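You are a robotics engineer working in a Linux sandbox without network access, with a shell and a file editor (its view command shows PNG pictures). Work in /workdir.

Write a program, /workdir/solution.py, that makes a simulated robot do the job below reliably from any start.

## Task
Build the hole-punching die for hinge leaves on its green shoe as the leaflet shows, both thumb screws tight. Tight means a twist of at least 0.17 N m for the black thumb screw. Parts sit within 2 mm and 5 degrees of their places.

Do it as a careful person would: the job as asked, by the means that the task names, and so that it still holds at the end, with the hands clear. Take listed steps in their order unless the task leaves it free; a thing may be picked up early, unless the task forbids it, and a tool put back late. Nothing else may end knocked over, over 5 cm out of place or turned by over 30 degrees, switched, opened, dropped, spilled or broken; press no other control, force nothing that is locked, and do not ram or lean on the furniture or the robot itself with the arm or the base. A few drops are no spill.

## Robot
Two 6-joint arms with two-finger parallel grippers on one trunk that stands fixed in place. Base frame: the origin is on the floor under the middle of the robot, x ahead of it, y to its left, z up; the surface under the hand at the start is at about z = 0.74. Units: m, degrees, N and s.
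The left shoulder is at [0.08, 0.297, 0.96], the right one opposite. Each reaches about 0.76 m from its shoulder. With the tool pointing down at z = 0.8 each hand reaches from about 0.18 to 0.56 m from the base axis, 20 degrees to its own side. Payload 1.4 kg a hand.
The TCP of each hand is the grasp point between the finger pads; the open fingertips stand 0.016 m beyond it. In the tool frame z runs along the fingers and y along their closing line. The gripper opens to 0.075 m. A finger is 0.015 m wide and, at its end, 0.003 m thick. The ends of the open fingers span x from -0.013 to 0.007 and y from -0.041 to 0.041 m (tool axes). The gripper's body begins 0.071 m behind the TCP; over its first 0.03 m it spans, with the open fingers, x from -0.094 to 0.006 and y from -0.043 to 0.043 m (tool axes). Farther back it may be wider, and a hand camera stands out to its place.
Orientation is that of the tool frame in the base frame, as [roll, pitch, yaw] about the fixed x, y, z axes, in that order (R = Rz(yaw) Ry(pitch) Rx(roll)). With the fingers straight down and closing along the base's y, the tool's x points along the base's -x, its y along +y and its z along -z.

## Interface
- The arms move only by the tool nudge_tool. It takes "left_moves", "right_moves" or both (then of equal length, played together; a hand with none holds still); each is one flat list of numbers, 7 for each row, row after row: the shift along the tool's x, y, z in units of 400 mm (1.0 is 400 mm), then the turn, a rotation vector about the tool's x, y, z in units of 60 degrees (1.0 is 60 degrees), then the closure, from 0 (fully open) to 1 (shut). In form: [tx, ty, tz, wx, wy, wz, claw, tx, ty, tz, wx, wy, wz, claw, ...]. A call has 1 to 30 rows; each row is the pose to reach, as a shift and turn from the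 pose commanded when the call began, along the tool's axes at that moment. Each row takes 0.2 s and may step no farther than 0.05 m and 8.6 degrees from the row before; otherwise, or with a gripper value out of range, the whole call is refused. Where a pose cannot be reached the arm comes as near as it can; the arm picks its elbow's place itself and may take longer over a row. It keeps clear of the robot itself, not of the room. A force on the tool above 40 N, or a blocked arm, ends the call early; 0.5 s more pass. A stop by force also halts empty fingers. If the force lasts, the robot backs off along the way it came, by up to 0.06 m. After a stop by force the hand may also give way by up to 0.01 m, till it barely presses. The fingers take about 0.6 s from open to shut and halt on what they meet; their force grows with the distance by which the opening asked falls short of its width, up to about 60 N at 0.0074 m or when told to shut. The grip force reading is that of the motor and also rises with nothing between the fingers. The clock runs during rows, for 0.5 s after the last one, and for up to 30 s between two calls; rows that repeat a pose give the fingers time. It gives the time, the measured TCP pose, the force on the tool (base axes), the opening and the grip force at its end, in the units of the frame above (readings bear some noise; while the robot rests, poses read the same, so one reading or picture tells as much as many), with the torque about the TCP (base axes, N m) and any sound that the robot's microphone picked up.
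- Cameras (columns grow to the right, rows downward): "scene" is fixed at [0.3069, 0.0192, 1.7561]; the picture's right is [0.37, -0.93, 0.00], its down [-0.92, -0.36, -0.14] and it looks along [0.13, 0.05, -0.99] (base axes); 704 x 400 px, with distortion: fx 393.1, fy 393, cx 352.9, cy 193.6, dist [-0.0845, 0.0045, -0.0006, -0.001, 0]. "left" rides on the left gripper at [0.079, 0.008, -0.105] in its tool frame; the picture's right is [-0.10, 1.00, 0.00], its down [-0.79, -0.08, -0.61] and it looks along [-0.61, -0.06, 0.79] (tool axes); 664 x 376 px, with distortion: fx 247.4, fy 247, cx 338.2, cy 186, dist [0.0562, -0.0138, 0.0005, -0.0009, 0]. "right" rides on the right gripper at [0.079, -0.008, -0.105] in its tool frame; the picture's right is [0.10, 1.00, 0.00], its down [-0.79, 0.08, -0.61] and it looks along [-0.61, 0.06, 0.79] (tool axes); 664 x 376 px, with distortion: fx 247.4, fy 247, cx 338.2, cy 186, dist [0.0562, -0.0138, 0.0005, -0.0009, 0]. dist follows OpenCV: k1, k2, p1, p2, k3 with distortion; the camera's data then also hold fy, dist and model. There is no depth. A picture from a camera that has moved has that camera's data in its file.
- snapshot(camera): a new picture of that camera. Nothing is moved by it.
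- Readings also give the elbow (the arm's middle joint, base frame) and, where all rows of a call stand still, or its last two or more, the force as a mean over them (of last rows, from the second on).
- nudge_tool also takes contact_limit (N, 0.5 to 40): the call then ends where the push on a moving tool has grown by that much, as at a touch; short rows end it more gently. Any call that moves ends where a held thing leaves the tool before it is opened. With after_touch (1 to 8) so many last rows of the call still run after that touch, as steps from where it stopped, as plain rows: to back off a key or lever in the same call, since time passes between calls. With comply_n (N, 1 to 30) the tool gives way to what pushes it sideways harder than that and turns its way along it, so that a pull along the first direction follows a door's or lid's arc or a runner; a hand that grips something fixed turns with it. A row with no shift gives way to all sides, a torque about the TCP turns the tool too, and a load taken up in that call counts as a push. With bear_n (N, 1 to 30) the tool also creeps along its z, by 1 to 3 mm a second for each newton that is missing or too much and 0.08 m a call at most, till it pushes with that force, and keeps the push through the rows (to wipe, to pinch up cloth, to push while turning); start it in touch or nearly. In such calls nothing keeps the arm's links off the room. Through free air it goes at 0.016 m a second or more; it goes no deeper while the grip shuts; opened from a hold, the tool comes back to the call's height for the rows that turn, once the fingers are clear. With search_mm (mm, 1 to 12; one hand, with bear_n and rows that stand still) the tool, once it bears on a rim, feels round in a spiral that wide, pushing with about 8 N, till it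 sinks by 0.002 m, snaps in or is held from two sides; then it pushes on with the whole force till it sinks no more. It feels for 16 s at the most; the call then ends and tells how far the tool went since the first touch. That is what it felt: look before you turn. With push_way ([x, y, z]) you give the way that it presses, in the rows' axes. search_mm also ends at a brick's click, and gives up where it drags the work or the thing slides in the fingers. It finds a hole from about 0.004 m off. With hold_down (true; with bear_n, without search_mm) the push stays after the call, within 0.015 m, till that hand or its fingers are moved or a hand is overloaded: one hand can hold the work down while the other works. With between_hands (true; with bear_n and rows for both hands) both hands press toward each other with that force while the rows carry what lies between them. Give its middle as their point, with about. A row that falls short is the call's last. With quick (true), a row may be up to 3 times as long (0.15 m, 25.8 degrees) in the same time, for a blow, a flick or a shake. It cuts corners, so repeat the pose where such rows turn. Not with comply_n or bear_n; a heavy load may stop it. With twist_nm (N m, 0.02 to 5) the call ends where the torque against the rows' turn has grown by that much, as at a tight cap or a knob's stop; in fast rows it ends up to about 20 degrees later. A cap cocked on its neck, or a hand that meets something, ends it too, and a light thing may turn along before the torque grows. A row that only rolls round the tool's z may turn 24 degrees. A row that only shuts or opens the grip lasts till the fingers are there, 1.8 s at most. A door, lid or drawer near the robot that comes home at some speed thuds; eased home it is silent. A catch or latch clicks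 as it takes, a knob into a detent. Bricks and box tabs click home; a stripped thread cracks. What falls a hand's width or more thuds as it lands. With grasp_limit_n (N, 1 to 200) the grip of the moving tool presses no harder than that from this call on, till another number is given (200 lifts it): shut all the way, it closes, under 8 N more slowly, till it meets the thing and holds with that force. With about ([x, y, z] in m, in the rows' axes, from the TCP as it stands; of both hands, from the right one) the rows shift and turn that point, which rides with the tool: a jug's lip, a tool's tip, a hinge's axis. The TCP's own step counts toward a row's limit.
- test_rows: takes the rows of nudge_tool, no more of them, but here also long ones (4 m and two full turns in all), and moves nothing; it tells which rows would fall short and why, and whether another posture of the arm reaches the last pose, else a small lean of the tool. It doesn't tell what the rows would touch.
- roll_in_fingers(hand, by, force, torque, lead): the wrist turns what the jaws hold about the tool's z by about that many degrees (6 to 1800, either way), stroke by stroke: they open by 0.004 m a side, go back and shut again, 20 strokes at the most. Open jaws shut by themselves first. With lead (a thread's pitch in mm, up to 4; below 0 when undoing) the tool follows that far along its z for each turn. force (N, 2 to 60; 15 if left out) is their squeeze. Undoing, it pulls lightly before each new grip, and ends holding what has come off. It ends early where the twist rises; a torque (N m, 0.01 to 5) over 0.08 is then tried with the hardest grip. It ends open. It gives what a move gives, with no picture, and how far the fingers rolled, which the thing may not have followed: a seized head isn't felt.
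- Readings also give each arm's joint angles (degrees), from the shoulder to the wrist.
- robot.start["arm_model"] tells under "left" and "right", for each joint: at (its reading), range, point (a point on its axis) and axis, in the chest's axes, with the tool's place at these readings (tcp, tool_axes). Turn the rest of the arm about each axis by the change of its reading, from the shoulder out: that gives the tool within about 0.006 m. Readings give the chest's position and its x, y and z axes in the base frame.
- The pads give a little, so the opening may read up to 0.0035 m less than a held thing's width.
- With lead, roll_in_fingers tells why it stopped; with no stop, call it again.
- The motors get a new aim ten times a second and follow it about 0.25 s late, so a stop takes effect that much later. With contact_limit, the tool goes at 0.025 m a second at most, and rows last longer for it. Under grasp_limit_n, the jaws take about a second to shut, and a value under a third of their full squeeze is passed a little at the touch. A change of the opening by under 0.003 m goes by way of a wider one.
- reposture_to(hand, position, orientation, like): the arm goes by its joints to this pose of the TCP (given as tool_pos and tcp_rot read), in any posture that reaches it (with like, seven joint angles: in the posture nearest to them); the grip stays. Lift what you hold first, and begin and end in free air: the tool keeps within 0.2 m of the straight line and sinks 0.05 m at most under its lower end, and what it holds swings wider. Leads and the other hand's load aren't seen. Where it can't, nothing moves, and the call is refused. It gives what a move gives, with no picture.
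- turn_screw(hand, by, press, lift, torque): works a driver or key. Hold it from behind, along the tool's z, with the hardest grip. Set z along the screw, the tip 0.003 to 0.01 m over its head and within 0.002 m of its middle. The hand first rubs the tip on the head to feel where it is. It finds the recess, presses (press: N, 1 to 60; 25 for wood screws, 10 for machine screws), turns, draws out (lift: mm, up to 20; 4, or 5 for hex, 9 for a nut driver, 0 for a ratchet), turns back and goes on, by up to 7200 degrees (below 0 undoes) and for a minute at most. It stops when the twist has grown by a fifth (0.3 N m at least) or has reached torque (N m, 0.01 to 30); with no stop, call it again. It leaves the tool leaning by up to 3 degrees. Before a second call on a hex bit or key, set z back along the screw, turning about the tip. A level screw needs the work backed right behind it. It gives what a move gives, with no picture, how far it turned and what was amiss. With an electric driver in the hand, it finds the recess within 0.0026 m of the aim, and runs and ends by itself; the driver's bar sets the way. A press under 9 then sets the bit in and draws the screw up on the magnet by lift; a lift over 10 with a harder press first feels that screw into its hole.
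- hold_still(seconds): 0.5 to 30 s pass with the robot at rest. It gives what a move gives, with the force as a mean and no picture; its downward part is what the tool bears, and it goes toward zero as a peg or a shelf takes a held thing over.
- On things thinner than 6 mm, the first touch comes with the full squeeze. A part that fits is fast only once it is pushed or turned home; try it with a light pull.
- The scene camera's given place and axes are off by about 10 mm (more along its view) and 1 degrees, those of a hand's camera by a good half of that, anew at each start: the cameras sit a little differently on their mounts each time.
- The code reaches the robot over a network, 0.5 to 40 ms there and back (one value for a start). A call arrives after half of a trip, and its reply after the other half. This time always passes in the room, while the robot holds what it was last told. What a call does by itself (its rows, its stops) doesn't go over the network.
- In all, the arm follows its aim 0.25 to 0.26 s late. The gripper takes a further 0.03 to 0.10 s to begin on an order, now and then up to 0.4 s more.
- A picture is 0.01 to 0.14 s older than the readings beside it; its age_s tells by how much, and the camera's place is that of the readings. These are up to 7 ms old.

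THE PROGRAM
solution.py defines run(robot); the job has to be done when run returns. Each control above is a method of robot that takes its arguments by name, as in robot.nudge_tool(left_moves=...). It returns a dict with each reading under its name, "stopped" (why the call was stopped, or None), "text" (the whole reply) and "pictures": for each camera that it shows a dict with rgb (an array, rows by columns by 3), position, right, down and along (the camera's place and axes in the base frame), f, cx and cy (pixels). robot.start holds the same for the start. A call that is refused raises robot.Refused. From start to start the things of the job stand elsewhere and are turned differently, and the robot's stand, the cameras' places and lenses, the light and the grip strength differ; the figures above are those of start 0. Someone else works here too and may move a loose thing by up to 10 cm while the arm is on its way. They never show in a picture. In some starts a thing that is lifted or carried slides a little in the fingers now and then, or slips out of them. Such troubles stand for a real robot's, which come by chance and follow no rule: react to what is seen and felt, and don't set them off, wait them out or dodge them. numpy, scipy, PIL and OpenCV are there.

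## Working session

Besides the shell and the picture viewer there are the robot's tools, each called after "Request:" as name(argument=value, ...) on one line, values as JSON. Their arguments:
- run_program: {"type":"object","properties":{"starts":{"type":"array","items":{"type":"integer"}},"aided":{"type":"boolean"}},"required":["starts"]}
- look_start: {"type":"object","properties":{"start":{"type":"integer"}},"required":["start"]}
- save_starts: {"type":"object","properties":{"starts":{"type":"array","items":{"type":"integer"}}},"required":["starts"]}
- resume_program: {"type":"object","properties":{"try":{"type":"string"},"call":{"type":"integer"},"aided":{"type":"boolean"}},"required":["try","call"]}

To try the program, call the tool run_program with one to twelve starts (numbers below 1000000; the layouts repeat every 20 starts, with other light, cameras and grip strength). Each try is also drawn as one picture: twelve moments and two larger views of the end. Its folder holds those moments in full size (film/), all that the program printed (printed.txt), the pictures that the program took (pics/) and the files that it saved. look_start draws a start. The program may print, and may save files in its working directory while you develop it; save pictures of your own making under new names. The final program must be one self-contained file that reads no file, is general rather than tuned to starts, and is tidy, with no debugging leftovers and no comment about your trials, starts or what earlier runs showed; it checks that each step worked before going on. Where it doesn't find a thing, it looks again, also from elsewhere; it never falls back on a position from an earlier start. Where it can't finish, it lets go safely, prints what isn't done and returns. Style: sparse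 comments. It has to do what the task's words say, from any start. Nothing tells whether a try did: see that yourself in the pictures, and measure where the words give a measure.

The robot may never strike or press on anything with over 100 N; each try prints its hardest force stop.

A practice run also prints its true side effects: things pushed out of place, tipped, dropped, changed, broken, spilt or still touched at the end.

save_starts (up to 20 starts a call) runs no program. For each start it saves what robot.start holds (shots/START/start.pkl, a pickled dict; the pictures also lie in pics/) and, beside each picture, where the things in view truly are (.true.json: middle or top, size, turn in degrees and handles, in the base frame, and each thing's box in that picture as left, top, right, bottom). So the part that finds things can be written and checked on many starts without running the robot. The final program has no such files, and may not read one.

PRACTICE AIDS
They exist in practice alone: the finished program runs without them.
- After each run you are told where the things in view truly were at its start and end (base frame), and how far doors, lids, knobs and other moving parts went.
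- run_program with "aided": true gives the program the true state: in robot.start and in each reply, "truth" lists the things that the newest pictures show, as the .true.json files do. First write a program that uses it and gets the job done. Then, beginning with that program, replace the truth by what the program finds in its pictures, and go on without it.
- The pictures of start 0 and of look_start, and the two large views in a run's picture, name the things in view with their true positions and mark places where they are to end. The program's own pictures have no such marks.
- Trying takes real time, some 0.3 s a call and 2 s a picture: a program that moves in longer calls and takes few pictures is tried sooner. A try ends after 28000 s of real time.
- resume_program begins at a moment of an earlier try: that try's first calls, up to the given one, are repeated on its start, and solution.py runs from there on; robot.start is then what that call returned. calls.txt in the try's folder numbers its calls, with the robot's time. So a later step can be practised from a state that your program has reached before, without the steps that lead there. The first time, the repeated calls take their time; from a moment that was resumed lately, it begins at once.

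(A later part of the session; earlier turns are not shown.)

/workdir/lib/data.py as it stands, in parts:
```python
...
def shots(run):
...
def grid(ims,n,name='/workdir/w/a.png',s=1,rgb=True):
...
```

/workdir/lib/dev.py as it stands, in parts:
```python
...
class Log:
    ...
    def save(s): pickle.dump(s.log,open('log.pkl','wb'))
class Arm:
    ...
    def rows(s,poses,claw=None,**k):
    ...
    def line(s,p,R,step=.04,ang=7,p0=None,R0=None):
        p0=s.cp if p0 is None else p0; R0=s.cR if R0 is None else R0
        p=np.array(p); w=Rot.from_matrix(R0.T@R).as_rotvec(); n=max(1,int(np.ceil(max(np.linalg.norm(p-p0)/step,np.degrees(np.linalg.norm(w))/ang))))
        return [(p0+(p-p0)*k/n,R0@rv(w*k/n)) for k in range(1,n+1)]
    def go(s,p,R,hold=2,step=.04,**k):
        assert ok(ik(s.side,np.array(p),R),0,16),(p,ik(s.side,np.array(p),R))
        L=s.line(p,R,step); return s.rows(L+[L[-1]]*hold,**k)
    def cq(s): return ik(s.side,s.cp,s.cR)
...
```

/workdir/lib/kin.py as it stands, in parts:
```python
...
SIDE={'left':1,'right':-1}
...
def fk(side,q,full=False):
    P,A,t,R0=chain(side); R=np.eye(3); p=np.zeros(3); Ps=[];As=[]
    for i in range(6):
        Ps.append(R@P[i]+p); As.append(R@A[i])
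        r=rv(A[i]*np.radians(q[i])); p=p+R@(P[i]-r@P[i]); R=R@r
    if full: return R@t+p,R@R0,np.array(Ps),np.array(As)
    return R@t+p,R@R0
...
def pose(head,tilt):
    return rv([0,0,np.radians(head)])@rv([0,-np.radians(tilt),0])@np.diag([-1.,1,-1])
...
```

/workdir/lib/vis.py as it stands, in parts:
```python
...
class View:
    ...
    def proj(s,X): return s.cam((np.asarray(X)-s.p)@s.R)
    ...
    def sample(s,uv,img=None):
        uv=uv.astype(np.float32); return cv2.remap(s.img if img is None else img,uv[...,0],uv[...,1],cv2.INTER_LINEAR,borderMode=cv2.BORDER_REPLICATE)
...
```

```bash
cd /workdir; cat > w/err2.py <<'E'
import os; os.environ['OMP_NUM_THREADS']='1'
import sys; sys.path.insert(0,'/workdir/lib'); sys.path.insert(0,'/workdir/w')
from finger import *
D=pickle.load(open('w/campose.pkl','rb'))
def grav(side,q):
    p,R,P,A=fk(side,q,True); com=[(P[1]+P[2])/2,(P[2]+P[3])/2,(P[3]+P[4])/2,P[4]+.02*R[:,2],P[4]+.08*R[:,2]]; M=[1.47,.98,.47,.4,.7]
    return np.array([sum(A[j]@np.cross(com[k]-P[j],[0,0,-9.8*M[k]]) for k in range(max(j-1,0),5)) for j in range(6)])
for variant in ('off','off+grav','off+grav+back','off+grav+back+geo'):
  print(variant)
  for run in ('005_start0','005_start4','005_start13'):
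   for side in SIDE:
    d=[x for x in D if x['run']==run and x['side']==side]; last=None; A_=[];b_=[];W=[];C_=[]
    for x in d:
        r=x['R']@x['R0'].T; p=r@(x['x']['p']-x['p0'])+x['p']; q0=ik(side,x['x']['p'],x['x']['R']); sg=np.sign(q0-last) if last is not None else 0*q0; last=q0
        if x['qual']<.8: continue
        t,R,P,A=fk(side,q0,True); J=np.vstack([np.cross(A,t-P).T,A.T]); e=np.r_[p-t,Rot.from_matrix(r).as_rotvec()]
        tau=grav(side,q0); Z=np.zeros((3,3)); arm=t-np.array([.5,0,.76])
        sh=np.vstack([np.c_[np.eye(3),np.cross([0,0,1],arm)],np.c_[Z,[0,0,1]]])
        mount=np.block([[R,Z],[Z,R]])
        F=np.c_[J,J*tau*('grav' in variant),J*sg*('back' in variant),mount,sh]
        A_.append(F); b_.append(e); C=x['C']+np.diag([.0002]*3+[.0005]*3)**2; W.append(np.linalg.cholesky(np.linalg.inv(C)).T)
    s=np.r_[[.03]*6,[.01]*6,[.01]*6,[.001]*3,[.006]*3,[.002,.002,.0002,.002]]
    if 'geo' in variant: s[18:21]=.01; s[24:]=.01
    Aw=np.vstack([w@a for w,a in zip(W,A_)]+[np.diag(1/s)]); bw=np.concatenate([w@b for w,b in zip(W,b_)]+[0*s]); th=np.linalg.lstsq(Aw,bw,rcond=None)[0]
    res=np.array([b-a@th for a,b in zip(A_,b_)])
    print(run[4:],side[0],'chi',np.round(np.median(abs(Aw@th-bw))*1.48,2),'mm',np.round(np.median(abs(res[:,:3]),0)*1480,2),end=' ')
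    if 'back' in variant: print('off',np.round(np.degrees(th[:6]),1),'g',np.round(np.degrees(th[7:11]),2),'b',np.round(np.degrees(th[12:18]),2),'m',np.round(th[18:21]*1000,1),'s',np.round(th[24:27]*1000,1))
    else: print()
print(tau)
E
python3 w/err2.py
```

```text
off
start0 l chi 1.76 mm [0.59 1.13 0.94] 
start0 r chi 1.63 mm [0.82 0.95 0.46] 
start4 l chi 2.97 mm [0.92 1.88 1.09] 
start4 r chi 2.04 mm [0.74 1.34 1.13] 
start13 l chi 2.09 mm [0.78 1.13 0.62] 
start13 r chi 1.65 mm [0.57 0.51 0.49] 
off+grav
start0 l chi 1.84 mm [0.55 1.03 0.76] 
start0 r chi 1.57 mm [0.82 0.78 0.52] 
start4 l chi 2.9 mm [0.9  1.48 1.45] 
start4 r chi 2.12 mm [0.8  1.18 1.01] 
start13 l chi 1.99 mm [0.73 0.93 0.5 ] 
start13 r chi 1.57 mm [0.7  0.49 0.45] 
off+grav+back
start0 l chi 1.06 mm [0.26 0.61 0.48] off [-0.2 -0.4  1.2  1.2  0.5  0.9] g [ 0.05 -0.23  0.62  0.22] b [-0.13 -0.06 -0.02 -0.03 -0.05 -0.04] m [ 1.6 -0.1 -0.7] s [ 4.9 -1.4  0.2]
start0 r chi 1.07 mm [0.38 0.29 0.42] off [ 0.3  0.3 -0.2  1.2  0.6 -1.9] g [0.01 0.   0.37 0.89] b [-0.13 -0.03  0.03 -0.01 -0.1   0.  ] m [ 0.3  1.1 -1.4] s [ 4.5 -0.6  0. ]
start4 l chi 2.75 mm [0.46 0.64 1.17] off [ 0.9  1.4  5.7 -3.9 -0.8  1.2] g [-0.05 -1.29 -0.25 -0.87] b [-0.16  0.04 -0.07 -0.2  -0.12 -0.13] m [-2.6  2.5  7.3] s [-15.6  13.3  -0.1]
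start4 r chi 1.53 mm [0.49 0.65 0.53] off [-0.5  0.2  0.9  2.4 -0.7 -2.2] g [ 0.02 -0.22  0.35  0.42] b [-0.16 -0.05  0.03  0.03 -0.13 -0.09] m [-0.2  0.7 -1.8] s [8.2 1.5 0.1]
start13 l chi 1.29 mm [0.6  0.52 0.43] off [ 0.9 -1.7  1.3 -2.2  1.9 -0.9] g [ 0.12 -0.17  0.69  0.21] b [-0.16 -0.01  0.01 -0.05 -0.13 -0.12] m [ 2.3  1.3 -0.9] s [-5.8 -1.4  0.1]
start13 r chi 1.38 mm [0.52 0.28 0.53] off [ 0.1 -0.1  0.6 -0.6  0.8 -0.3] g [ 0.02 -0.04  0.1  -0.42] b [-0.08 -0.05  0.   -0.   -0.06 -0.09] m [-0.3  0.6 -3.3] s [-0.9 -0.1  0.2]
off+grav+back+geo
start0 l chi 1.16 mm [0.38 0.57 0.55] off [-0.2  0.4  0.9  0.9  0.5  1. ] g [ 0.01 -0.18  0.62  0.39] b [-0.14 -0.07 -0.04 -0.03 -0.06 -0.04] m [ 2.3 -0.2  1.1] s [ 4.2 -0.1  5.4]
start0 r chi 1.01 mm [0.37 0.29 0.41] off [ 0.3  0.4 -0.2  1.2  0.6 -2. ] g [0.01 0.01 0.34 0.86] b [-0.13 -0.03  0.03 -0.01 -0.1   0.  ] m [ 0.3  1.3 -1.5] s [ 4.5 -0.6  0.4]
start4 l chi 2.37 mm [1.15 1.09 1.06] off [ 1.   1.8  5.4 -4.2 -0.8  1.6] g [-0.07 -1.27  0.25  0.42] b [-0.11  0.04 -0.08 -0.22 -0.02 -0.09] m [-2.5  2.6 12.7] s [-17.9  16.    4.8]
start4 r chi 1.46 mm [0.46 0.55 0.55] off [-0.5  0.5  0.9  2.2 -0.7 -2.3] g [ 0.01 -0.2   0.31  0.43] b [-0.16 -0.05  0.02  0.02 -0.13 -0.09] m [ 0.3  0.7 -1.1] s [8.3 1.  2.5]
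start13 l chi 1.22 mm [0.68 0.44 0.46] off [ 0.8 -1.   0.8 -2.6  1.8 -0.8] g [ 0.09 -0.06  0.72  0.59] b [-0.15 -0.01  0.01 -0.04 -0.13 -0.11] m [2.9 1.3 1.4] s [-6.9 -1.2  5.3]
start13 r chi 1.35 mm [0.56 0.36 0.63] off [ 0.1  0.7  0.3 -0.9  0.8 -0.4] g [-0.02  0.01  0.04 -0.32] b [-0.09 -0.05  0.01  0.   -0.07 -0.09] m [-0.   0.5 -2.7] s [-1.7 -0.7  3.8]
[0.     6.3885 5.0021 1.0463 0.1122 0.    ]
```

```bash
cd /workdir
cat > solution.py <<'E'
import sys; sys.path.insert(0,'/workdir/lib')
from dev import *
def run(robot):
    robot=Log(robot); t=time.time()
    try: main(robot)
    finally: robot.save(); print('real',time.time()-t)
def main(robot):
    rng=np.random.default_rng(1)
    L,R=Arm(robot,'left'),Arm(robot,'right'); out=[]
    R.go([.3,-.33,.98],pose(0,0))
    def cmd(qs,tag):
        L.rows([fk('left',q) for q in qs]); out.append((tag,np.array(qs),L.last))
    for pi,(p,h,t) in enumerate((([.48,.05,.9],-30,30),([.36,.2,.9],0,5))):
        L.go(p,pose(h,t)); q0=L.cq(); q=q0.copy()
        st=np.array([.04,.15,.1,.07,.07,.07])
        for sg,n in ((1,25),(-1,40)):
            for i in range(n): q=q+sg*st; cmd([q],('creep',pi))
        for i in range(30):
            q1=q0+rng.uniform(-1,1,6)*[2,3,4,4,4,4]; n=rng.choice([3,8]); cmd([q+(q1-q)*(k+1)/n for k in range(n)],('ramp',pi,n)); q=q1
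            if i%3==0: cmd([q]*3,('hold',pi))
    pickle.dump(out,open('out.pkl','wb'))
E
```

```text
(no output)
```

Request:
run_program(starts=[0,7])

```text
start 0: the program ran to its end; ended at 221 s after 213 calls; force stops 0; side effects: none; picture: runs/006_start0/film.png
truly, at the start (base frame, m): guide pillar middle [0.535, 0.38, 0.794], turned -90.0 degrees; dowel middle [0.535, 0.27, 0.766], turned -90.0 degrees; red die spring middle [0.327, 0.079, 0.763], turned 47.0 degrees; guide pillar middle [0.535, 0.32, 0.794], turned -90.0 degrees; dowel middle [0.535, 0.225, 0.766], turned -90.0 degrees; red die spring middle [0.594, 0.181, 0.763], turned 21.0 degrees; black die plate middle [0.416, -0.271, 0.763], turned -92.0 degrees; gold die bush middle [0.325, 0.253, 0.749], turned 68.0 degrees; hole punch middle [0.37, 0.261, 0.76], turned 102.0 degrees; gold die bush middle [0.606, 0.023, 0.749], turned 16.0 degrees; hole punch middle [0.449, 0.025, 0.76], turned -137.0 degrees; gold die bush middle [0.666, 0.104, 0.749], turned -34.0 degrees; hole punch middle [0.375, 0.056, 0.76], turned 165.0 degrees; silver punch plate middle [0.485, -0.247, 0.763], turned -86.0 degrees; blue top plate middle [0.57, -0.114, 0.754], turned -99.0 degrees; black thumb screw middle [0.338, 0.311, 0.759], turned 18.0 degrees
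truly, at the end (base frame, m): guide pillar middle [0.535, 0.38, 0.794], turned -90.0 degrees; dowel middle [0.535, 0.27, 0.766], turned -90.0 degrees; red die spring middle [0.327, 0.079, 0.763], turned 47.0 degrees; guide pillar middle [0.535, 0.32, 0.794], turned -90.0 degrees; dowel middle [0.535, 0.225, 0.766], turned -90.0 degrees; red die spring middle [0.594, 0.181, 0.763], turned 21.0 degrees; black die plate middle [0.416, -0.271, 0.763], turned -92.0 degrees; gold die bush middle [0.325, 0.253, 0.749], turned 68.0 degrees; hole punch middle [0.37, 0.261, 0.76], turned 102.0 degrees; gold die bush middle [0.606, 0.023, 0.749], turned 16.0 degrees; hole punch middle [0.449, 0.025, 0.76], turned -137.0 degrees; gold die bush middle [0.666, 0.104, 0.749], turned -34.0 degrees; hole punch middle [0.375, 0.056, 0.76], turned 165.0 degrees; silver punch plate middle [0.485, -0.247, 0.763], turned -86.0 degrees; blue top plate middle [0.57, -0.114, 0.754], turned -99.0 degrees; black thumb screw middle [0.338, 0.311, 0.759], turned 18.0 degrees
real 160.2038722038269

start 7: the program ran to its end; ended at 222 s after 213 calls; force stops 0; side effects: none; picture: runs/006_start7/film.png
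truly, at the start (base frame, m): guide pillar middle [0.485, 0.38, 0.794], turned -90.0 degrees; dowel middle [0.485, 0.27, 0.766], turned -90.0 degrees; red die spring middle [0.331, -0.075, 0.763], turned 151.0 degrees; guide pillar middle [0.485, 0.32, 0.794], turned -90.0 degrees; dowel middle [0.485, 0.225, 0.766], turned -90.0 degrees; red die spring middle [0.558, 0.074, 0.763], turned -164.0 degrees; black die plate middle [0.37, -0.245, 0.763], turned -90.0 degrees; gold die bush middle [0.269, -0.27, 0.749], turned -157.0 degrees; hole punch middle [0.256, 0.305, 0.76], turned -60.0 degrees; gold die bush middle [0.279, 0.129, 0.749], turned 82.0 degrees; hole punch middle [0.323, 0.141, 0.76], turned 178.0 degrees; gold die bush middle [0.393, 0.083, 0.749], turned -36.0 degrees; hole punch middle [0.319, -0.023, 0.76], turned 173.0 degrees; silver punch plate middle [0.442, -0.243, 0.763], turned -100.0 degrees; blue top plate middle [0.579, -0.141, 0.752], turned -81.0 degrees; black thumb screw middle [0.502, 0.108, 0.764], turned -140.0 degrees
truly, at the end (base frame, m): guide pillar middle [0.485, 0.38, 0.794], turned -90.0 degrees; dowel middle [0.485, 0.27, 0.766], turned -90.0 degrees; red die spring middle [0.331, -0.075, 0.763], turned 151.0 degrees; guide pillar middle [0.485, 0.32, 0.794], turned -90.0 degrees; dowel middle [0.485, 0.225, 0.766], turned -90.0 degrees; red die spring middle [0.558, 0.074, 0.763], turned -164.0 degrees; black die plate middle [0.37, -0.245, 0.763], turned -90.0 degrees; gold die bush middle [0.269, -0.27, 0.749], turned -157.0 degrees; hole punch middle [0.256, 0.305, 0.76], turned -60.0 degrees; gold die bush middle [0.279, 0.129, 0.749], turned 82.0 degrees; hole punch middle [0.323, 0.141, 0.76], turned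 178.0 degrees; gold die bush middle [0.393, 0.083, 0.749], turned -36.0 degrees; hole punch middle [0.319, -0.023, 0.76], turned 173.0 degrees; silver punch plate middle [0.442, -0.243, 0.763], turned -100.0 degrees; blue top plate middle [0.579, -0.141, 0.752], turned -81.0 degrees; black thumb screw middle [0.502, 0.108, 0.764], turned -140.0 degrees
real 162.06963467597961
```

```bash
cd /workdir; python3 -c "import matplotlib" 2>&1 | tail -1; cat > lib/plot.py <<'E'
import numpy as np, cv2
COL=[(220,0,0),(0,140,0),(0,0,220),(200,120,0),(150,0,150),(0,150,150)]
def plot(series,title='',w=480,h=260,lines=True):
    im=np.full((h,w,3),255,np.uint8); X=np.concatenate([np.asarray(s[0],float) for s in series]); Y=np.concatenate([np.asarray(s[1],float) for s in series])
    x0,x1,y0,y1=X.min(),X.max()+1e-9,Y.min(),Y.max()+1e-9
    f=lambda x,y:(int(45+(x-x0)/(x1-x0)*(w-55)),int(h-20-(y-y0)/(y1-y0)*(h-40)))
    for y in np.linspace(y0,y1,5): cv2.line(im,f(x0,y),f(x1,y),(225,225,225)); cv2.putText(im,'%.3g'%y,(0,f(x0,y)[1]),0,.38,(0,0,0))
    for x in np.linspace(x0,x1,5): cv2.putText(im,'%.3g'%x,(f(x,y0)[0]-14,h-4),0,.38,(0,0,0))
    for k,(x,y) in enumerate(series):
        P=[f(a,b) for a,b in zip(x,y)]
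        if lines: cv2.polylines(im,[np.int32(P)],False,COL[k%6],1,cv2.LINE_AA)
        for p in P: cv2.circle(im,p,2,COL[k%6],-1)
    cv2.putText(im,title,(50,13),0,.45,(0,0,0)); return im
E
cat > w/t.py <<'E'
import os; os.environ['OMP_NUM_THREADS']='1'
import sys; sys.path.insert(0,'/workdir/lib')
from data import *; from plot import *
def getq(r,side='left'):
    q=np.delete(r[side+'_joint angles'],2); p,R,P,A=fk(side,q,True); J=np.vstack([np.cross(A,p-P).T,A.T])*np.pi/180
    e=np.r_[r[side+'_tool_pos']-p,Rot.from_matrix(Rot.from_euler('xyz',r[side+'_tcp_rot'],degrees=True).as_matrix()@R.T).as_rotvec()]; w=1/np.array([1e-4]*3+[.001]*3)
    return q+np.linalg.solve((J.T*w**2)@J+np.eye(6)/.04**2,(J.T*w**2)@e),J*180/np.pi
ims=[]; A=[];B=[]
O=[pickle.load(open(f'runs/006_start{s}/out.pkl','rb')) for s in (0,7)]
for o in O:
    for tag,qs,r in o:
        q,J=getq(r); A.append(np.radians(qs[-1]-q)); B.append(J.T@np.r_[r['left_wrist_force'],r['left_torque']])
A=np.array(A);B=np.array(B); print('K',(A*B).sum(0)/(A*A).sum(0),[np.corrcoef(A[:,j],B[:,j])[0,1].round(2) for j in range(6)])
for j in range(6):
    S=[]
    for o in O:
        for pi in (0,1):
            d=[(qs[-1],getq(r)[0]) for tag,qs,r in o if tag==('creep',pi)]; c=np.array([a[j] for a,b in d]); q=np.array([b[j] for a,b in d]); S.append((c-c[0],q-c[0]))
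    ims.append(plot(S,f'j{j+1} q vs cmd'))
for j in range(6):
    S=[]
    for o in O:
        for pi in (0,1):
            x=[];y=[]
            for k,(tag,qs,r) in enumerate(o):
                if tag[:2]==('ramp',pi): x.append(getq(r)[0][j]-getq(o[k-1][2])[0][j]); y.append(qs[-1][j]-getq(r)[0][j])
            S.append((x,y))
    ims.append(plot(S,f'j{j+1} cmd-q vs moved',lines=False))
grid(ims,3)
E
python3 w/t.py
```

```text
ModuleNotFoundError: No module named 'matplotlib'
K [-24.4464 -15.1678 -39.278   -1.0631   1.0241  -2.8842] [np.float64(-0.56), np.float64(-0.54), np.float64(-0.73), np.float64(-0.02), np.float64(0.1), np.float64(-0.53)]
```

View /workdir/w/a.png

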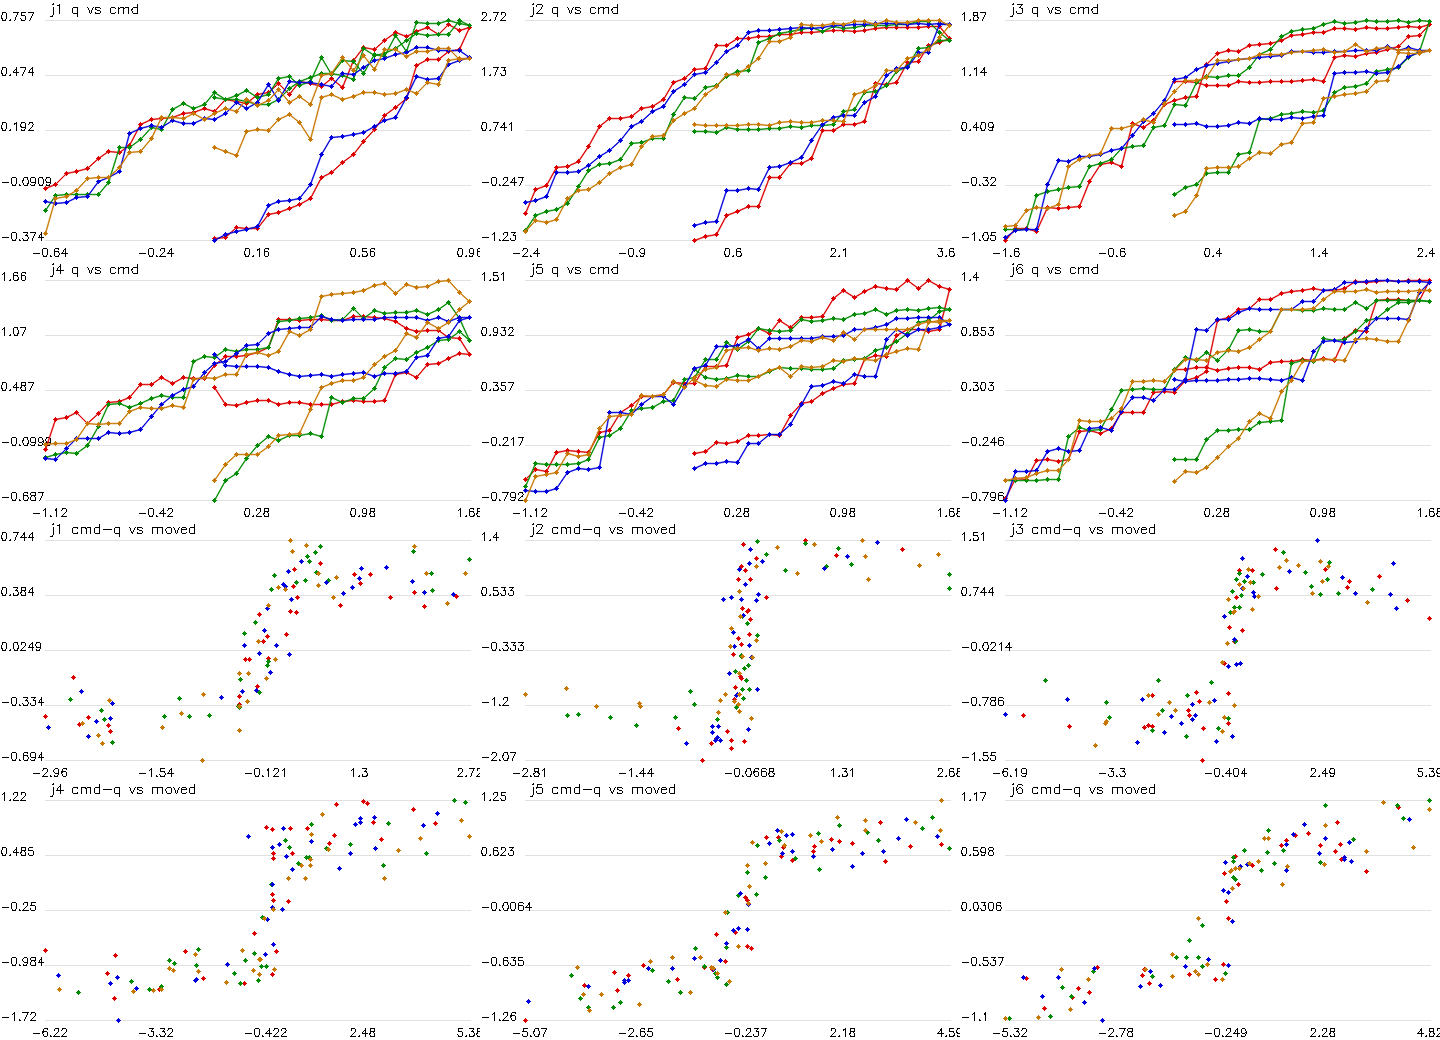

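```bash
cd /workdir; cat >> lib/data.py <<'E'
def getq(r,side='left'):
    q=np.delete(r[side+'_joint angles'],2); p,R,P,A=fk(side,q,True); J=np.vstack([np.cross(A,p-P).T,A.T])*np.pi/180
    e=np.r_[r[side+'_tool_pos']-p,Rot.from_matrix(Rot.from_euler('xyz',r[side+'_tcp_rot'],degrees=True).as_matrix()@R.T).as_rotvec()]; w=1/np.array([1e-4]*3+[.001]*3)
    return q+np.linalg.solve((J.T*w**2)@J+np.eye(6)/.04**2,(J.T*w**2)@e),J*180/np.pi
E
cat > w/t.py <<'E'
import os; os.environ['OMP_NUM_THREADS']='1'
import sys; sys.path.insert(0,'/workdir/lib')
from data import *; from plot import *
ims=[]
O=[pickle.load(open(f'runs/006_start{s}/out.pkl','rb')) for s in (0,7)]
o=O[0]; D=[]
for tag,qs,r in o:
    q,J=getq(r); D.append((qs[-1]-q,-J.T@np.r_[r['left_wrist_force'],r['left_torque']],q))
D=np.array(D); t=np.arange(len(D))
for j in (0,1,2,3): ims.append(plot([(t[:110],D[:110,0,j]),(t[:110],D[:110,1,j]/np.radians([80,80,80,10,10,10][j]))],f'j{j+1} err, tau/K',w=720))
F=np.array([r['left_wrist_force']+r['left_torque'] for _,_,r in o])
ims.append(plot([(t[:110],F[:110,k]) for k in range(3)],'F',w=720)); ims.append(plot([(t[:110],F[:110,k]) for k in range(3,6)],'T',w=720))
grid(ims,2)
for k,(tag,qs,r) in enumerate(o[:106]):
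    if tag[0]=='hold': print(D[k,2]-D[k-1,2],r['left_mean force'],o[k-1][2]['left_wrist_force'])
E
python3 w/t.py
```

```text
[ 0.0364  0.0557 -0.003   0.3245 -0.0061  0.0137] [-3.95, 2.16, -0.44] [-3.4, 2.0, -1.5]
[ 0.0589 -0.0661  0.0706  0.3711  0.4554  0.407 ] [3.78, -2.03, -0.38] [4.3, -2.0, 0.4]
[-0.0279  0.0071 -0.0091  0.0662 -0.2877  0.0544] [0.2, -0.57, -0.03] [-0.7, 0.4, -0.2]
[-0.0042 -0.1742  0.008   0.0102  0.0023 -0.0034] [0.64, -0.09, -1.76] [0.3, -1.4, -2.5]
[-0.0176  0.0882  0.0042  0.1057 -0.0149 -0.2927] [-0.7, 0.23, 0.91] [-1.5, 0.2, 1.2]
[ 0.0635  0.0149 -0.0077  0.0904  0.2151  0.208 ] [1.28, -0.26, 0.81] [1.3, -0.3, -0.1]
[ 0.0669 -0.0009 -0.0119 -0.0045  0.1603  0.0236] [-3.31, 2.16, -0.58] [-2.4, 1.4, -1.5]
[ 0.0577  0.0134 -0.0681 -0.0929  0.0021 -0.2045] [-3.11, 2.47, -0.64] [-3.0, 2.3, -0.6]
[-0.0307 -0.0089 -0.0192 -0.0052  0.0748  0.1213] [-1.24, 0.31, -1.67] [-0.8, 0.4, -1.9]
[-0.0297  0.0059 -0.0076 -0.007   0.0122  0.0199] [2.17, -1.47, 0.74] [2.5, -1.8, 1.0]
```

View /workdir/w/a.png

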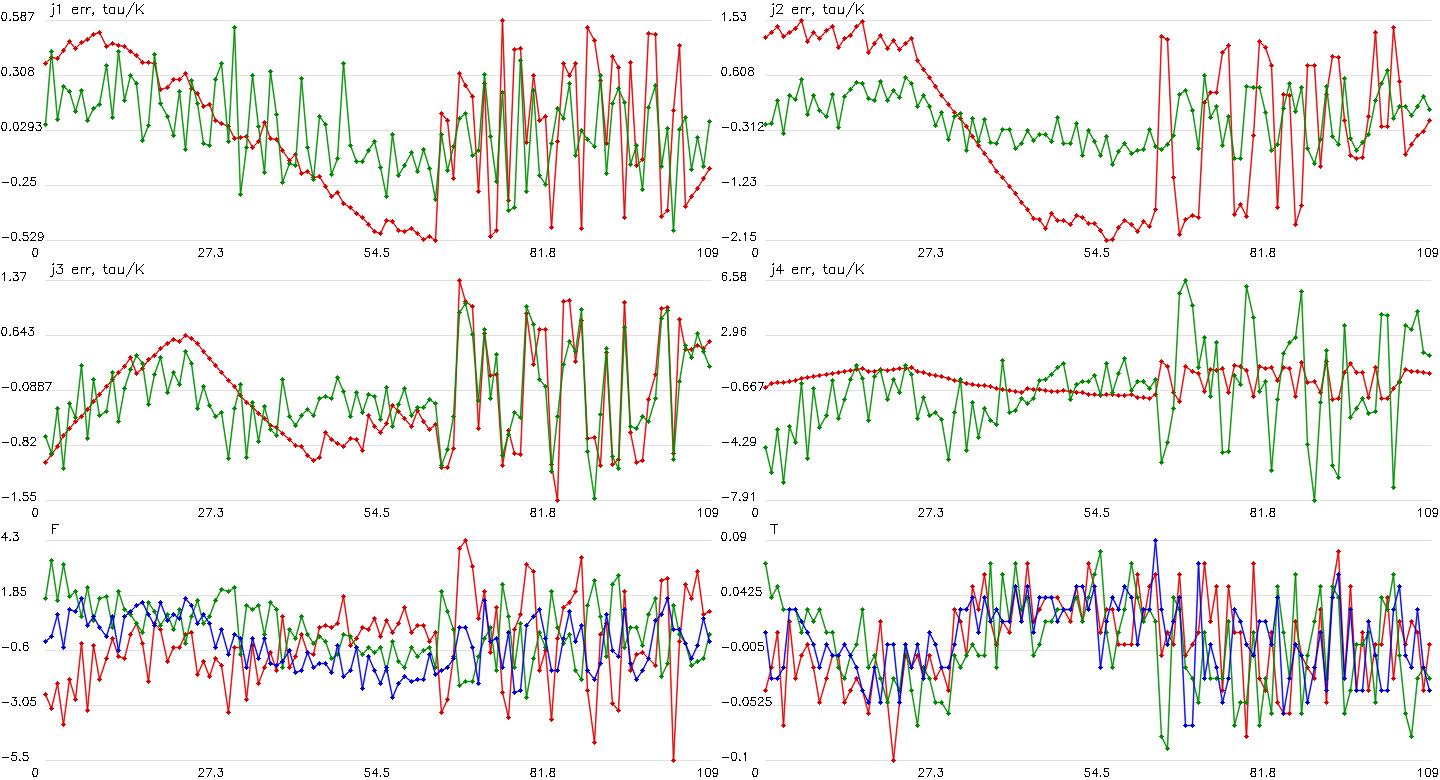

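```bash
cd /workdir; cat > solution.py <<'E'
import os; os.environ['OMP_NUM_THREADS']='1'
import sys; sys.path.insert(0,'/workdir/lib')
from dev import *
from data import getq
def run(robot):
    robot=Log(robot); t=time.time()
    try: main(robot)
    finally: print('real',time.time()-t)
def main(robot):
    rng=np.random.default_rng(1)
    L,R=Arm(robot,'left'),Arm(robot,'right'); out=[]
    mode=int(round(robot.start['left_tool_pos'][0]*1e4))
    R.go([.3,-.33,.98],pose(0,0))
    def cmd(qs,tag):
        a=getq(L.last)[0]; L.rows([fk('left',q) for q in qs]); b=getq(L.last)[0]; out.append((tag,np.array(qs),a,b)); return b
    L.go([.48,.05,.9],pose(-30,30)); q0=L.cq(); q=getq(L.last)[0]
    c=np.array([0,-.3,0,-.25,0,0]); h=np.array([.42,1.35,.9,.9,.75,.65])
    if mode==3048:
        for i in range(200):
            x=rng.uniform(-.4,.9,6); s=np.where(rng.random(6)<.5+.2*np.clip(q0-q,-2,2),1,-1); n=rng.choice([1,2,4])
            q=cmd([q+c+s*(h+x)]*n+[q+c],('pulse',n,s,x))
    elif mode==2919:
        for i in range(100):
            t=q0+rng.uniform(-1,1,6)*1.5; n,rep,a0=[(8,1,2.),(16,1,2.),(6,2,1.4),(12,2,1.3)][i%4]
            q=cmd([t+c+h*(-1)**k*(a0-(a0-.7)*k/(n-1)) for k in range(n) for _ in range(rep)]+[t+c],('dither',i%4,t))
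    else:
        for i in range(150):
            t=q0+rng.uniform(-1,1,6)*1.5; s=np.sign(t-q); n,hold=[(1,2),(3,1),(3,3),(8,1),(8,3)][i%5]
            q=cmd([q+(t-q)*(k+1)/n+c+s*h for k in range(n)]+[t+c+s*h]*hold+[t+c],('ramp',i%5,t))
    pickle.dump(out,open('out.pkl','wb'))
E
```

```text
(no output)
```

Request:
run_program(starts=[0,1,2])

```text
start 0: the program ran to its end; ended at 247 s after 202 calls; force stops 0; side effects: none; picture: runs/007_start0/film.png
truly, at the start (base frame, m): guide pillar middle [0.535, 0.38, 0.794], turned -90.0 degrees; dowel middle [0.535, 0.27, 0.766], turned -90.0 degrees; red die spring middle [0.327, 0.079, 0.763], turned 47.0 degrees; guide pillar middle [0.535, 0.32, 0.794], turned -90.0 degrees; dowel middle [0.535, 0.225, 0.766], turned -90.0 degrees; red die spring middle [0.594, 0.181, 0.763], turned 21.0 degrees; black die plate middle [0.416, -0.271, 0.763], turned -92.0 degrees; gold die bush middle [0.325, 0.253, 0.749], turned 68.0 degrees; hole punch middle [0.37, 0.261, 0.76], turned 102.0 degrees; gold die bush middle [0.606, 0.023, 0.749], turned 16.0 degrees; hole punch middle [0.449, 0.025, 0.76], turned -137.0 degrees; gold die bush middle [0.666, 0.104, 0.749], turned -34.0 degrees; hole punch middle [0.375, 0.056, 0.76], turned 165.0 degrees; silver punch plate middle [0.485, -0.247, 0.763], turned -86.0 degrees; blue top plate middle [0.57, -0.114, 0.754], turned -99.0 degrees; black thumb screw middle [0.338, 0.311, 0.759], turned 18.0 degrees
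truly, at the end (base frame, m): guide pillar middle [0.535, 0.38, 0.794], turned -90.0 degrees; dowel middle [0.535, 0.27, 0.766], turned -90.0 degrees; red die spring middle [0.327, 0.079, 0.763], turned 47.0 degrees; guide pillar middle [0.535, 0.32, 0.794], turned -90.0 degrees; dowel middle [0.535, 0.225, 0.766], turned -90.0 degrees; red die spring middle [0.594, 0.181, 0.763], turned 21.0 degrees; black die plate middle [0.416, -0.271, 0.763], turned -92.0 degrees; gold die bush middle [0.325, 0.253, 0.749], turned 68.0 degrees; hole punch middle [0.37, 0.261, 0.76], turned 102.0 degrees; hole punch middle [0.449, 0.025, 0.76], turned -137.0 degrees; gold die bush middle [0.666, 0.104, 0.749], turned -34.0 degrees; hole punch middle [0.375, 0.056, 0.76], turned 165.0 degrees; silver punch plate middle [0.485, -0.247, 0.763], turned -86.0 degrees; blue top plate middle [0.57, -0.114, 0.754], turned -99.0 degrees; black thumb screw middle [0.338, 0.311, 0.759], turned 18.0 degrees; black thumb screw middle [0.36, 0.173, 0.759], turned 74.0 degrees
real 178.4916968345642

start 1: the program crashed; ended at 5 s after 3 calls; force stops 0; side effects: none; picture: runs/007_start1/film.png
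truly, at the start (base frame, m): guide pillar middle [0.535, 0.43, 0.794], turned -90.0 degrees; dowel middle [0.535, 0.32, 0.766], turned -90.0 degrees; red die spring middle [0.412, -0.059, 0.763], turned -103.0 degrees; guide pillar middle [0.535, 0.37, 0.794], turned -90.0 degrees; dowel middle [0.535, 0.275, 0.766], turned -90.0 degrees; red die spring middle [0.61, 0.448, 0.763], turned 81.0 degrees; black die plate middle [0.413, -0.189, 0.763], turned -90.0 degrees; gold die bush middle [0.45, 0.246, 0.749], turned -152.0 degrees; hole punch middle [0.329, 0.395, 0.76], turned -32.0 degrees; gold die bush middle [0.621, 0.061, 0.749], turned 54.0 degrees; hole punch middle [0.551, 0.04, 0.765], turned -52.0 degrees; gold die bush middle [0.313, -0.121, 0.749], turned 12.0 degrees; hole punch middle [0.544, 0.231, 0.745], turned -106.0 degrees; silver punch plate middle [0.506, -0.193, 0.763], turned -82.0 degrees; blue top plate middle [0.346, -0.005, 0.747], turned -80.0 degrees; black thumb screw middle [0.387, 0.159, 0.759], turned 117.0 degrees
truly, at the end (base frame, m): dowel middle [0.535, 0.32, 0.766], turned -90.0 degrees; red die spring middle [0.412, -0.059, 0.763], turned -103.0 degrees; dowel middle [0.535, 0.275, 0.766], turned -90.0 degrees; red die spring middle [0.61, 0.448, 0.763], turned 81.0 degrees; black die plate middle [0.413, -0.189, 0.763], turned -90.0 degrees; gold die bush middle [0.45, 0.246, 0.749], turned -152.0 degrees; hole punch middle [0.329, 0.395, 0.76], turned -32.0 degrees; gold die bush middle [0.621, 0.061, 0.749], turned 54.0 degrees; hole punch middle [0.551, 0.04, 0.765], turned -52.0 degrees; gold die bush middle [0.313, -0.121, 0.749], turned 12.0 degrees; hole punch middle [0.544, 0.231, 0.745], turned -106.0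 degrees; silver punch plate middle [0.506, -0.193, 0.763], turned -82.0 degrees; blue top plate middle [0.346, -0.005, 0.747], turned -80.0 degrees; black thumb screw middle [0.387, 0.159, 0.759], turned 117.0 degrees; black thumb screw middle [0.708, 0.409, 0.759], turned -135.0 degrees; leaflet middle [0.803, -0.035, 0.873], turned -76.0 degrees
real 3.567013740539551
Traceback (most recent call last):
  File "solution.py", line 7, in run
    try: main(robot)
         ~~~~^^^^^^^
  File "solution.py", line 25, in main
    q=cmd([t+c+h*(-1)**k*(a0-(a0-.7)*k/(n-1)) for k in range(n) for _ in range(rep)]+[t+c],('dither',i%4,t))
  File "solution.py", line 15, in cmd
    a=getq(L.last)[0]; L.rows([fk('left',q) for q in qs]); b=getq(L.last)[0]; out.append((tag,np.array(qs),a,b)); return b
                       ~~~~~~^^^^^^^^^^^^^^^^^^^^^^^^^^^^
  File "/workdir/lib/dev.py", line 25, in rows
    r=s.r.nudge_tool(**{s.side+'_moves':[float(x) for x in m]},**k); s.read(r); s.cp,s.cR=np.array(p),R
  File "/workdir/lib/dev.py", line 9, in f
    r=getattr(s.r,n)(**k); s.log.append((n,k,r)); return r
Refused: row 2 steps farther than a row can; nothing moved

start 2: the program ran to its end; ended at 310 s after 152 calls; force stops 0; side effects: none; picture: runs/007_start2/film.png
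truly, at the start (base frame, m): guide pillar middle [0.535, 0.33, 0.794], turned -90.0 degrees; dowel middle [0.535, 0.22, 0.766], turned -90.0 degrees; red die spring middle [0.33, -0.011, 0.763], turned -46.0 degrees; guide pillar middle [0.535, 0.27, 0.794], turned -90.0 degrees; dowel middle [0.535, 0.175, 0.766], turned -90.0 degrees; red die spring middle [0.403, -0.031, 0.763], turned -69.0 degrees; black die plate middle [0.419, -0.283, 0.763], turned -91.0 degrees; gold die bush middle [0.365, -0.104, 0.749], turned 28.0 degrees; hole punch middle [0.3, 0.191, 0.76], turned 68.0 degrees; gold die bush middle [0.398, -0.07, 0.749], turned 90.0 degrees; hole punch middle [0.379, 0.102, 0.76], turned 179.0 degrees; gold die bush middle [0.322, -0.076, 0.749], turned -135.0 degrees; hole punch middle [0.463, 0.123, 0.76], turned -142.0 degrees; silver punch plate middle [0.486, -0.303, 0.763], turned -91.0 degrees; blue top plate middle [0.59, -0.125, 0.752], turned 65.0 degrees; black thumb screw middle [0.345, 0.235, 0.759], turned 117.0 degrees
truly, at the end (base frame, m): guide pillar middle [0.535, 0.33, 0.794], turned -90.0 degrees; dowel middle [0.535, 0.22, 0.766], turned -90.0 degrees; red die spring middle [0.33, -0.011, 0.763], turned -46.0 degrees; guide pillar middle [0.535, 0.27, 0.794], turned -90.0 degrees; dowel middle [0.535, 0.175, 0.766], turned -90.0 degrees; red die spring middle [0.403, -0.031, 0.763], turned -69.0 degrees; black die plate middle [0.419, -0.283, 0.763], turned -91.0 degrees; gold die bush middle [0.365, -0.104, 0.749], turned 28.0 degrees; hole punch middle [0.3, 0.191, 0.76], turned 68.0 degrees; gold die bush middle [0.398, -0.07, 0.749], turned 90.0 degrees; hole punch middle [0.379, 0.102, 0.76], turned 179.0 degrees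; gold die bush middle [0.322, -0.076, 0.749], turned -135.0 degrees; hole punch middle [0.463, 0.123, 0.76], turned -142.0 degrees; silver punch plate middle [0.486, -0.303, 0.763], turned -91.0 degrees; blue top plate middle [0.59, -0.125, 0.752], turned 65.0 degrees; black thumb screw middle [0.345, 0.235, 0.759], turned 117.0 degrees
real 196.26370859146118
```

```bash
cd /workdir; cat > w/t.py <<'E'
import os; os.environ['OMP_NUM_THREADS']='1'
import sys; sys.path.insert(0,'/workdir/lib')
from data import *; from plot import *
ims=[]
o=pickle.load(open('runs/007_start0/out.pkl','rb'))
for j in range(6):
    S=[]
    for n in (1,2,4):
        d=[(t[3][j],(b-a)[j]*t[2][j]) for t,qs,a,b in o if t[1]==n]; S.append(tuple(zip(*d)))
    ims.append(plot(S,f'j{j+1} moved vs excess; rows 1 red,2 green,4 blue',lines=False))
o=pickle.load(open('runs/007_start2/out.pkl','rb'))
for j in range(6):
    S=[]
    for n in range(5):
        d=[((t[2]-a)[j],(b-t[2])[j]) for t,qs,a,b in o if t[1]==n]; S.append(tuple(zip(*d)))
    ims.append(plot(S,f'j{j+1} err vs step',lines=False))
grid(ims,3)
for n in range(5):
    E=np.array([(b-t[2])*np.sign(t[2]-a) for t,qs,a,b in o if t[1]==n]); print(n,E.mean(0),E.std(0))
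E
python3 w/t.py
```

```text
0 [ 0.0129 -0.0932 -0.0093 -0.1744 -0.0908 -0.1245] [0.1254 0.3367 0.4172 0.3229 0.1277 0.1286]
1 [-0.0596 -0.0521 -0.0497 -0.0702 -0.1248 -0.1011] [0.1156 0.2259 0.2992 0.2529 0.1427 0.1295]
2 [-0.0608 -0.2075  0.0534 -0.0067 -0.0499 -0.0259] [0.1052 0.2242 0.2954 0.2807 0.1319 0.1234]
3 [-0.0586 -0.2172  0.0488 -0.0535 -0.0039 -0.0886] [0.1145 0.2395 0.3354 0.2806 0.1588 0.1486]
4 [-0.0419 -0.1417  0.1153  0.0583  0.0325 -0.0015] [0.1054 0.1653 0.2896 0.2202 0.132  0.1328]
```

View /workdir/w/a.png

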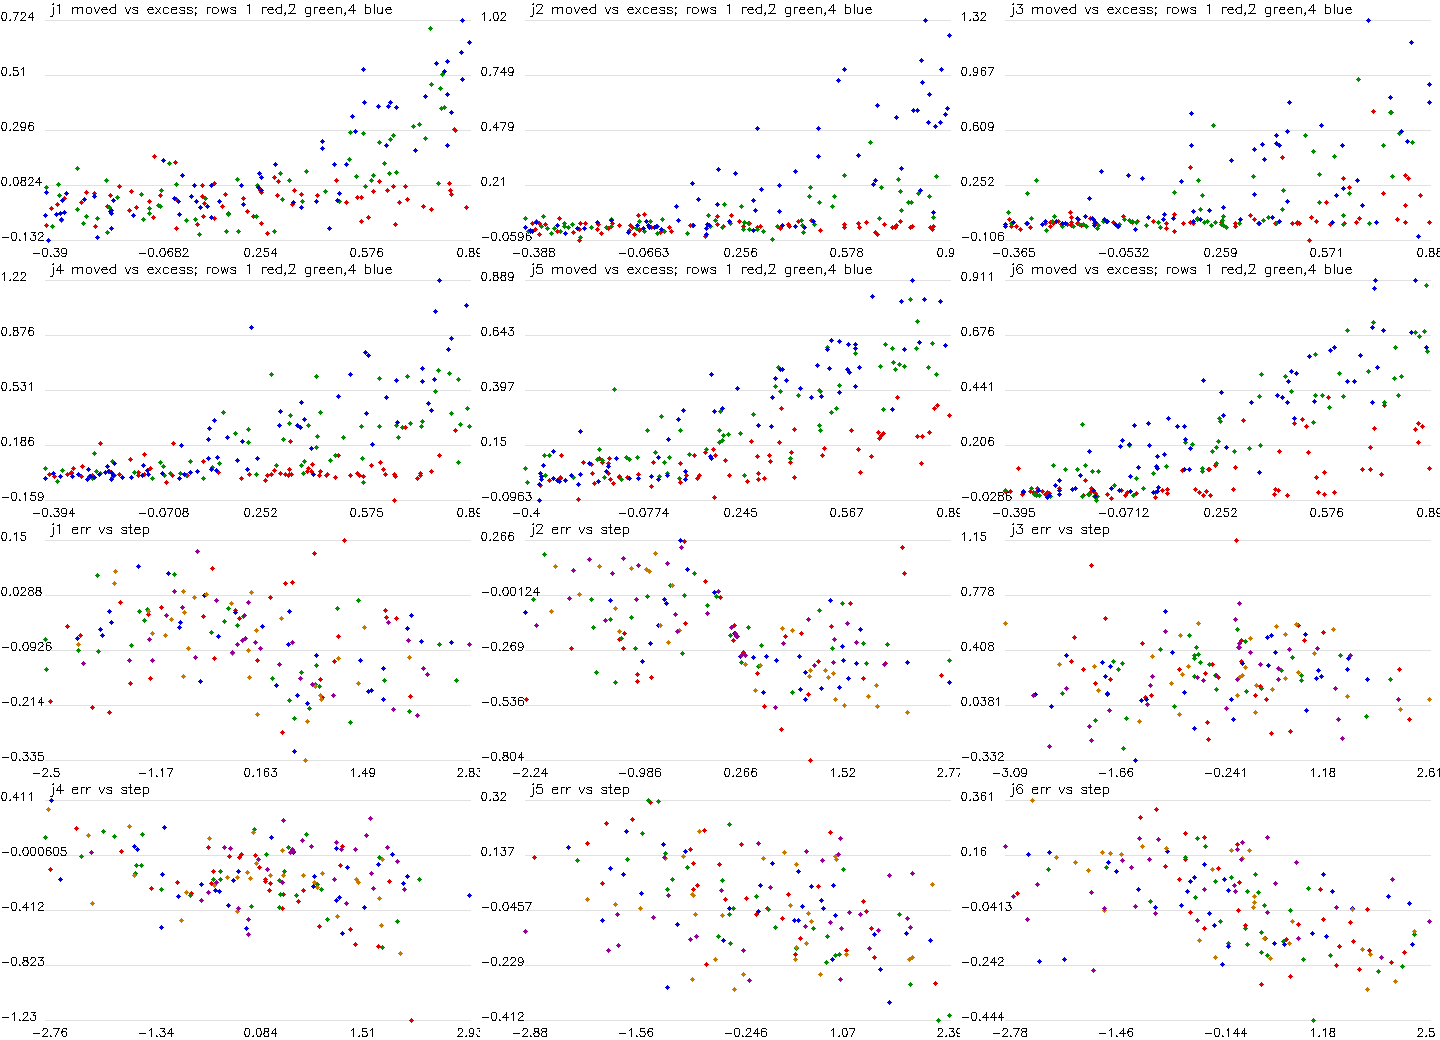

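```bash
cd /workdir
cat > w/t.py <<'E'
import os; os.environ['OMP_NUM_THREADS']='1'
import sys; sys.path.insert(0,'/workdir/lib')
from data import *; from vis import *
D=pickle.load(open('w/campose.pkl','rb')); V=[]; i=0
for run in ('005_start0','005_start4','005_start13'):
    S=shots(run)
    for side in SIDE:
        for x in [x for x in S if x['cam']==side][6:]:
            v=View(x['pic']); v.p,v.R=D[i]['p'],D[i]['R']; v.truth=x['truth']; 
            if D[i]['qual']>.8: V.append(v)
            i+=1
ims=[]
for name,hs in (('hole punch',.028),('black thumb screw',.028),('gold die bush',.018),('red die spring',.032),('dowel',.028)):
    c=[]
    for v in V:
        for t in v.truth:
            if t['name']==name:
                X=np.array(t['centre']); uv=v.proj(X); d=X-v.p
                if 30<uv[0]<634 and 30<uv[1]<150: c.append((np.linalg.norm(d)*(1+abs(d[2])/np.linalg.norm(d)),len(c),v,X))
    c.sort()
    for _,_,v,X in c[:10:2]:
        d=(X-v.p)/np.linalg.norm(X-v.p); r=np.cross(d,[0,0,1]); r/=np.linalg.norm(r); k=np.linspace(-hs,hs,280)
        P=X+k[None,:,None]*r-k[:,None,None]*np.array([0,0,1.]); a=v.sample(v.proj(P)); a=np.clip(a*min(2.5,110/a.mean()),0,255).astype(np.uint8)
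        for mm in range(-25,26,5): y=int(140+mm/1000/hs*140); cv2.line(a,(0,y),(8,y),(255,255,0)); cv2.line(a,(y,0),(y,8),(255,255,0))
        ims.append(a)
    while len(ims)%5: ims.append(ims[-1]*0)
grid(ims,5)
E
python3 w/t.py
```

```text
(no output)
```

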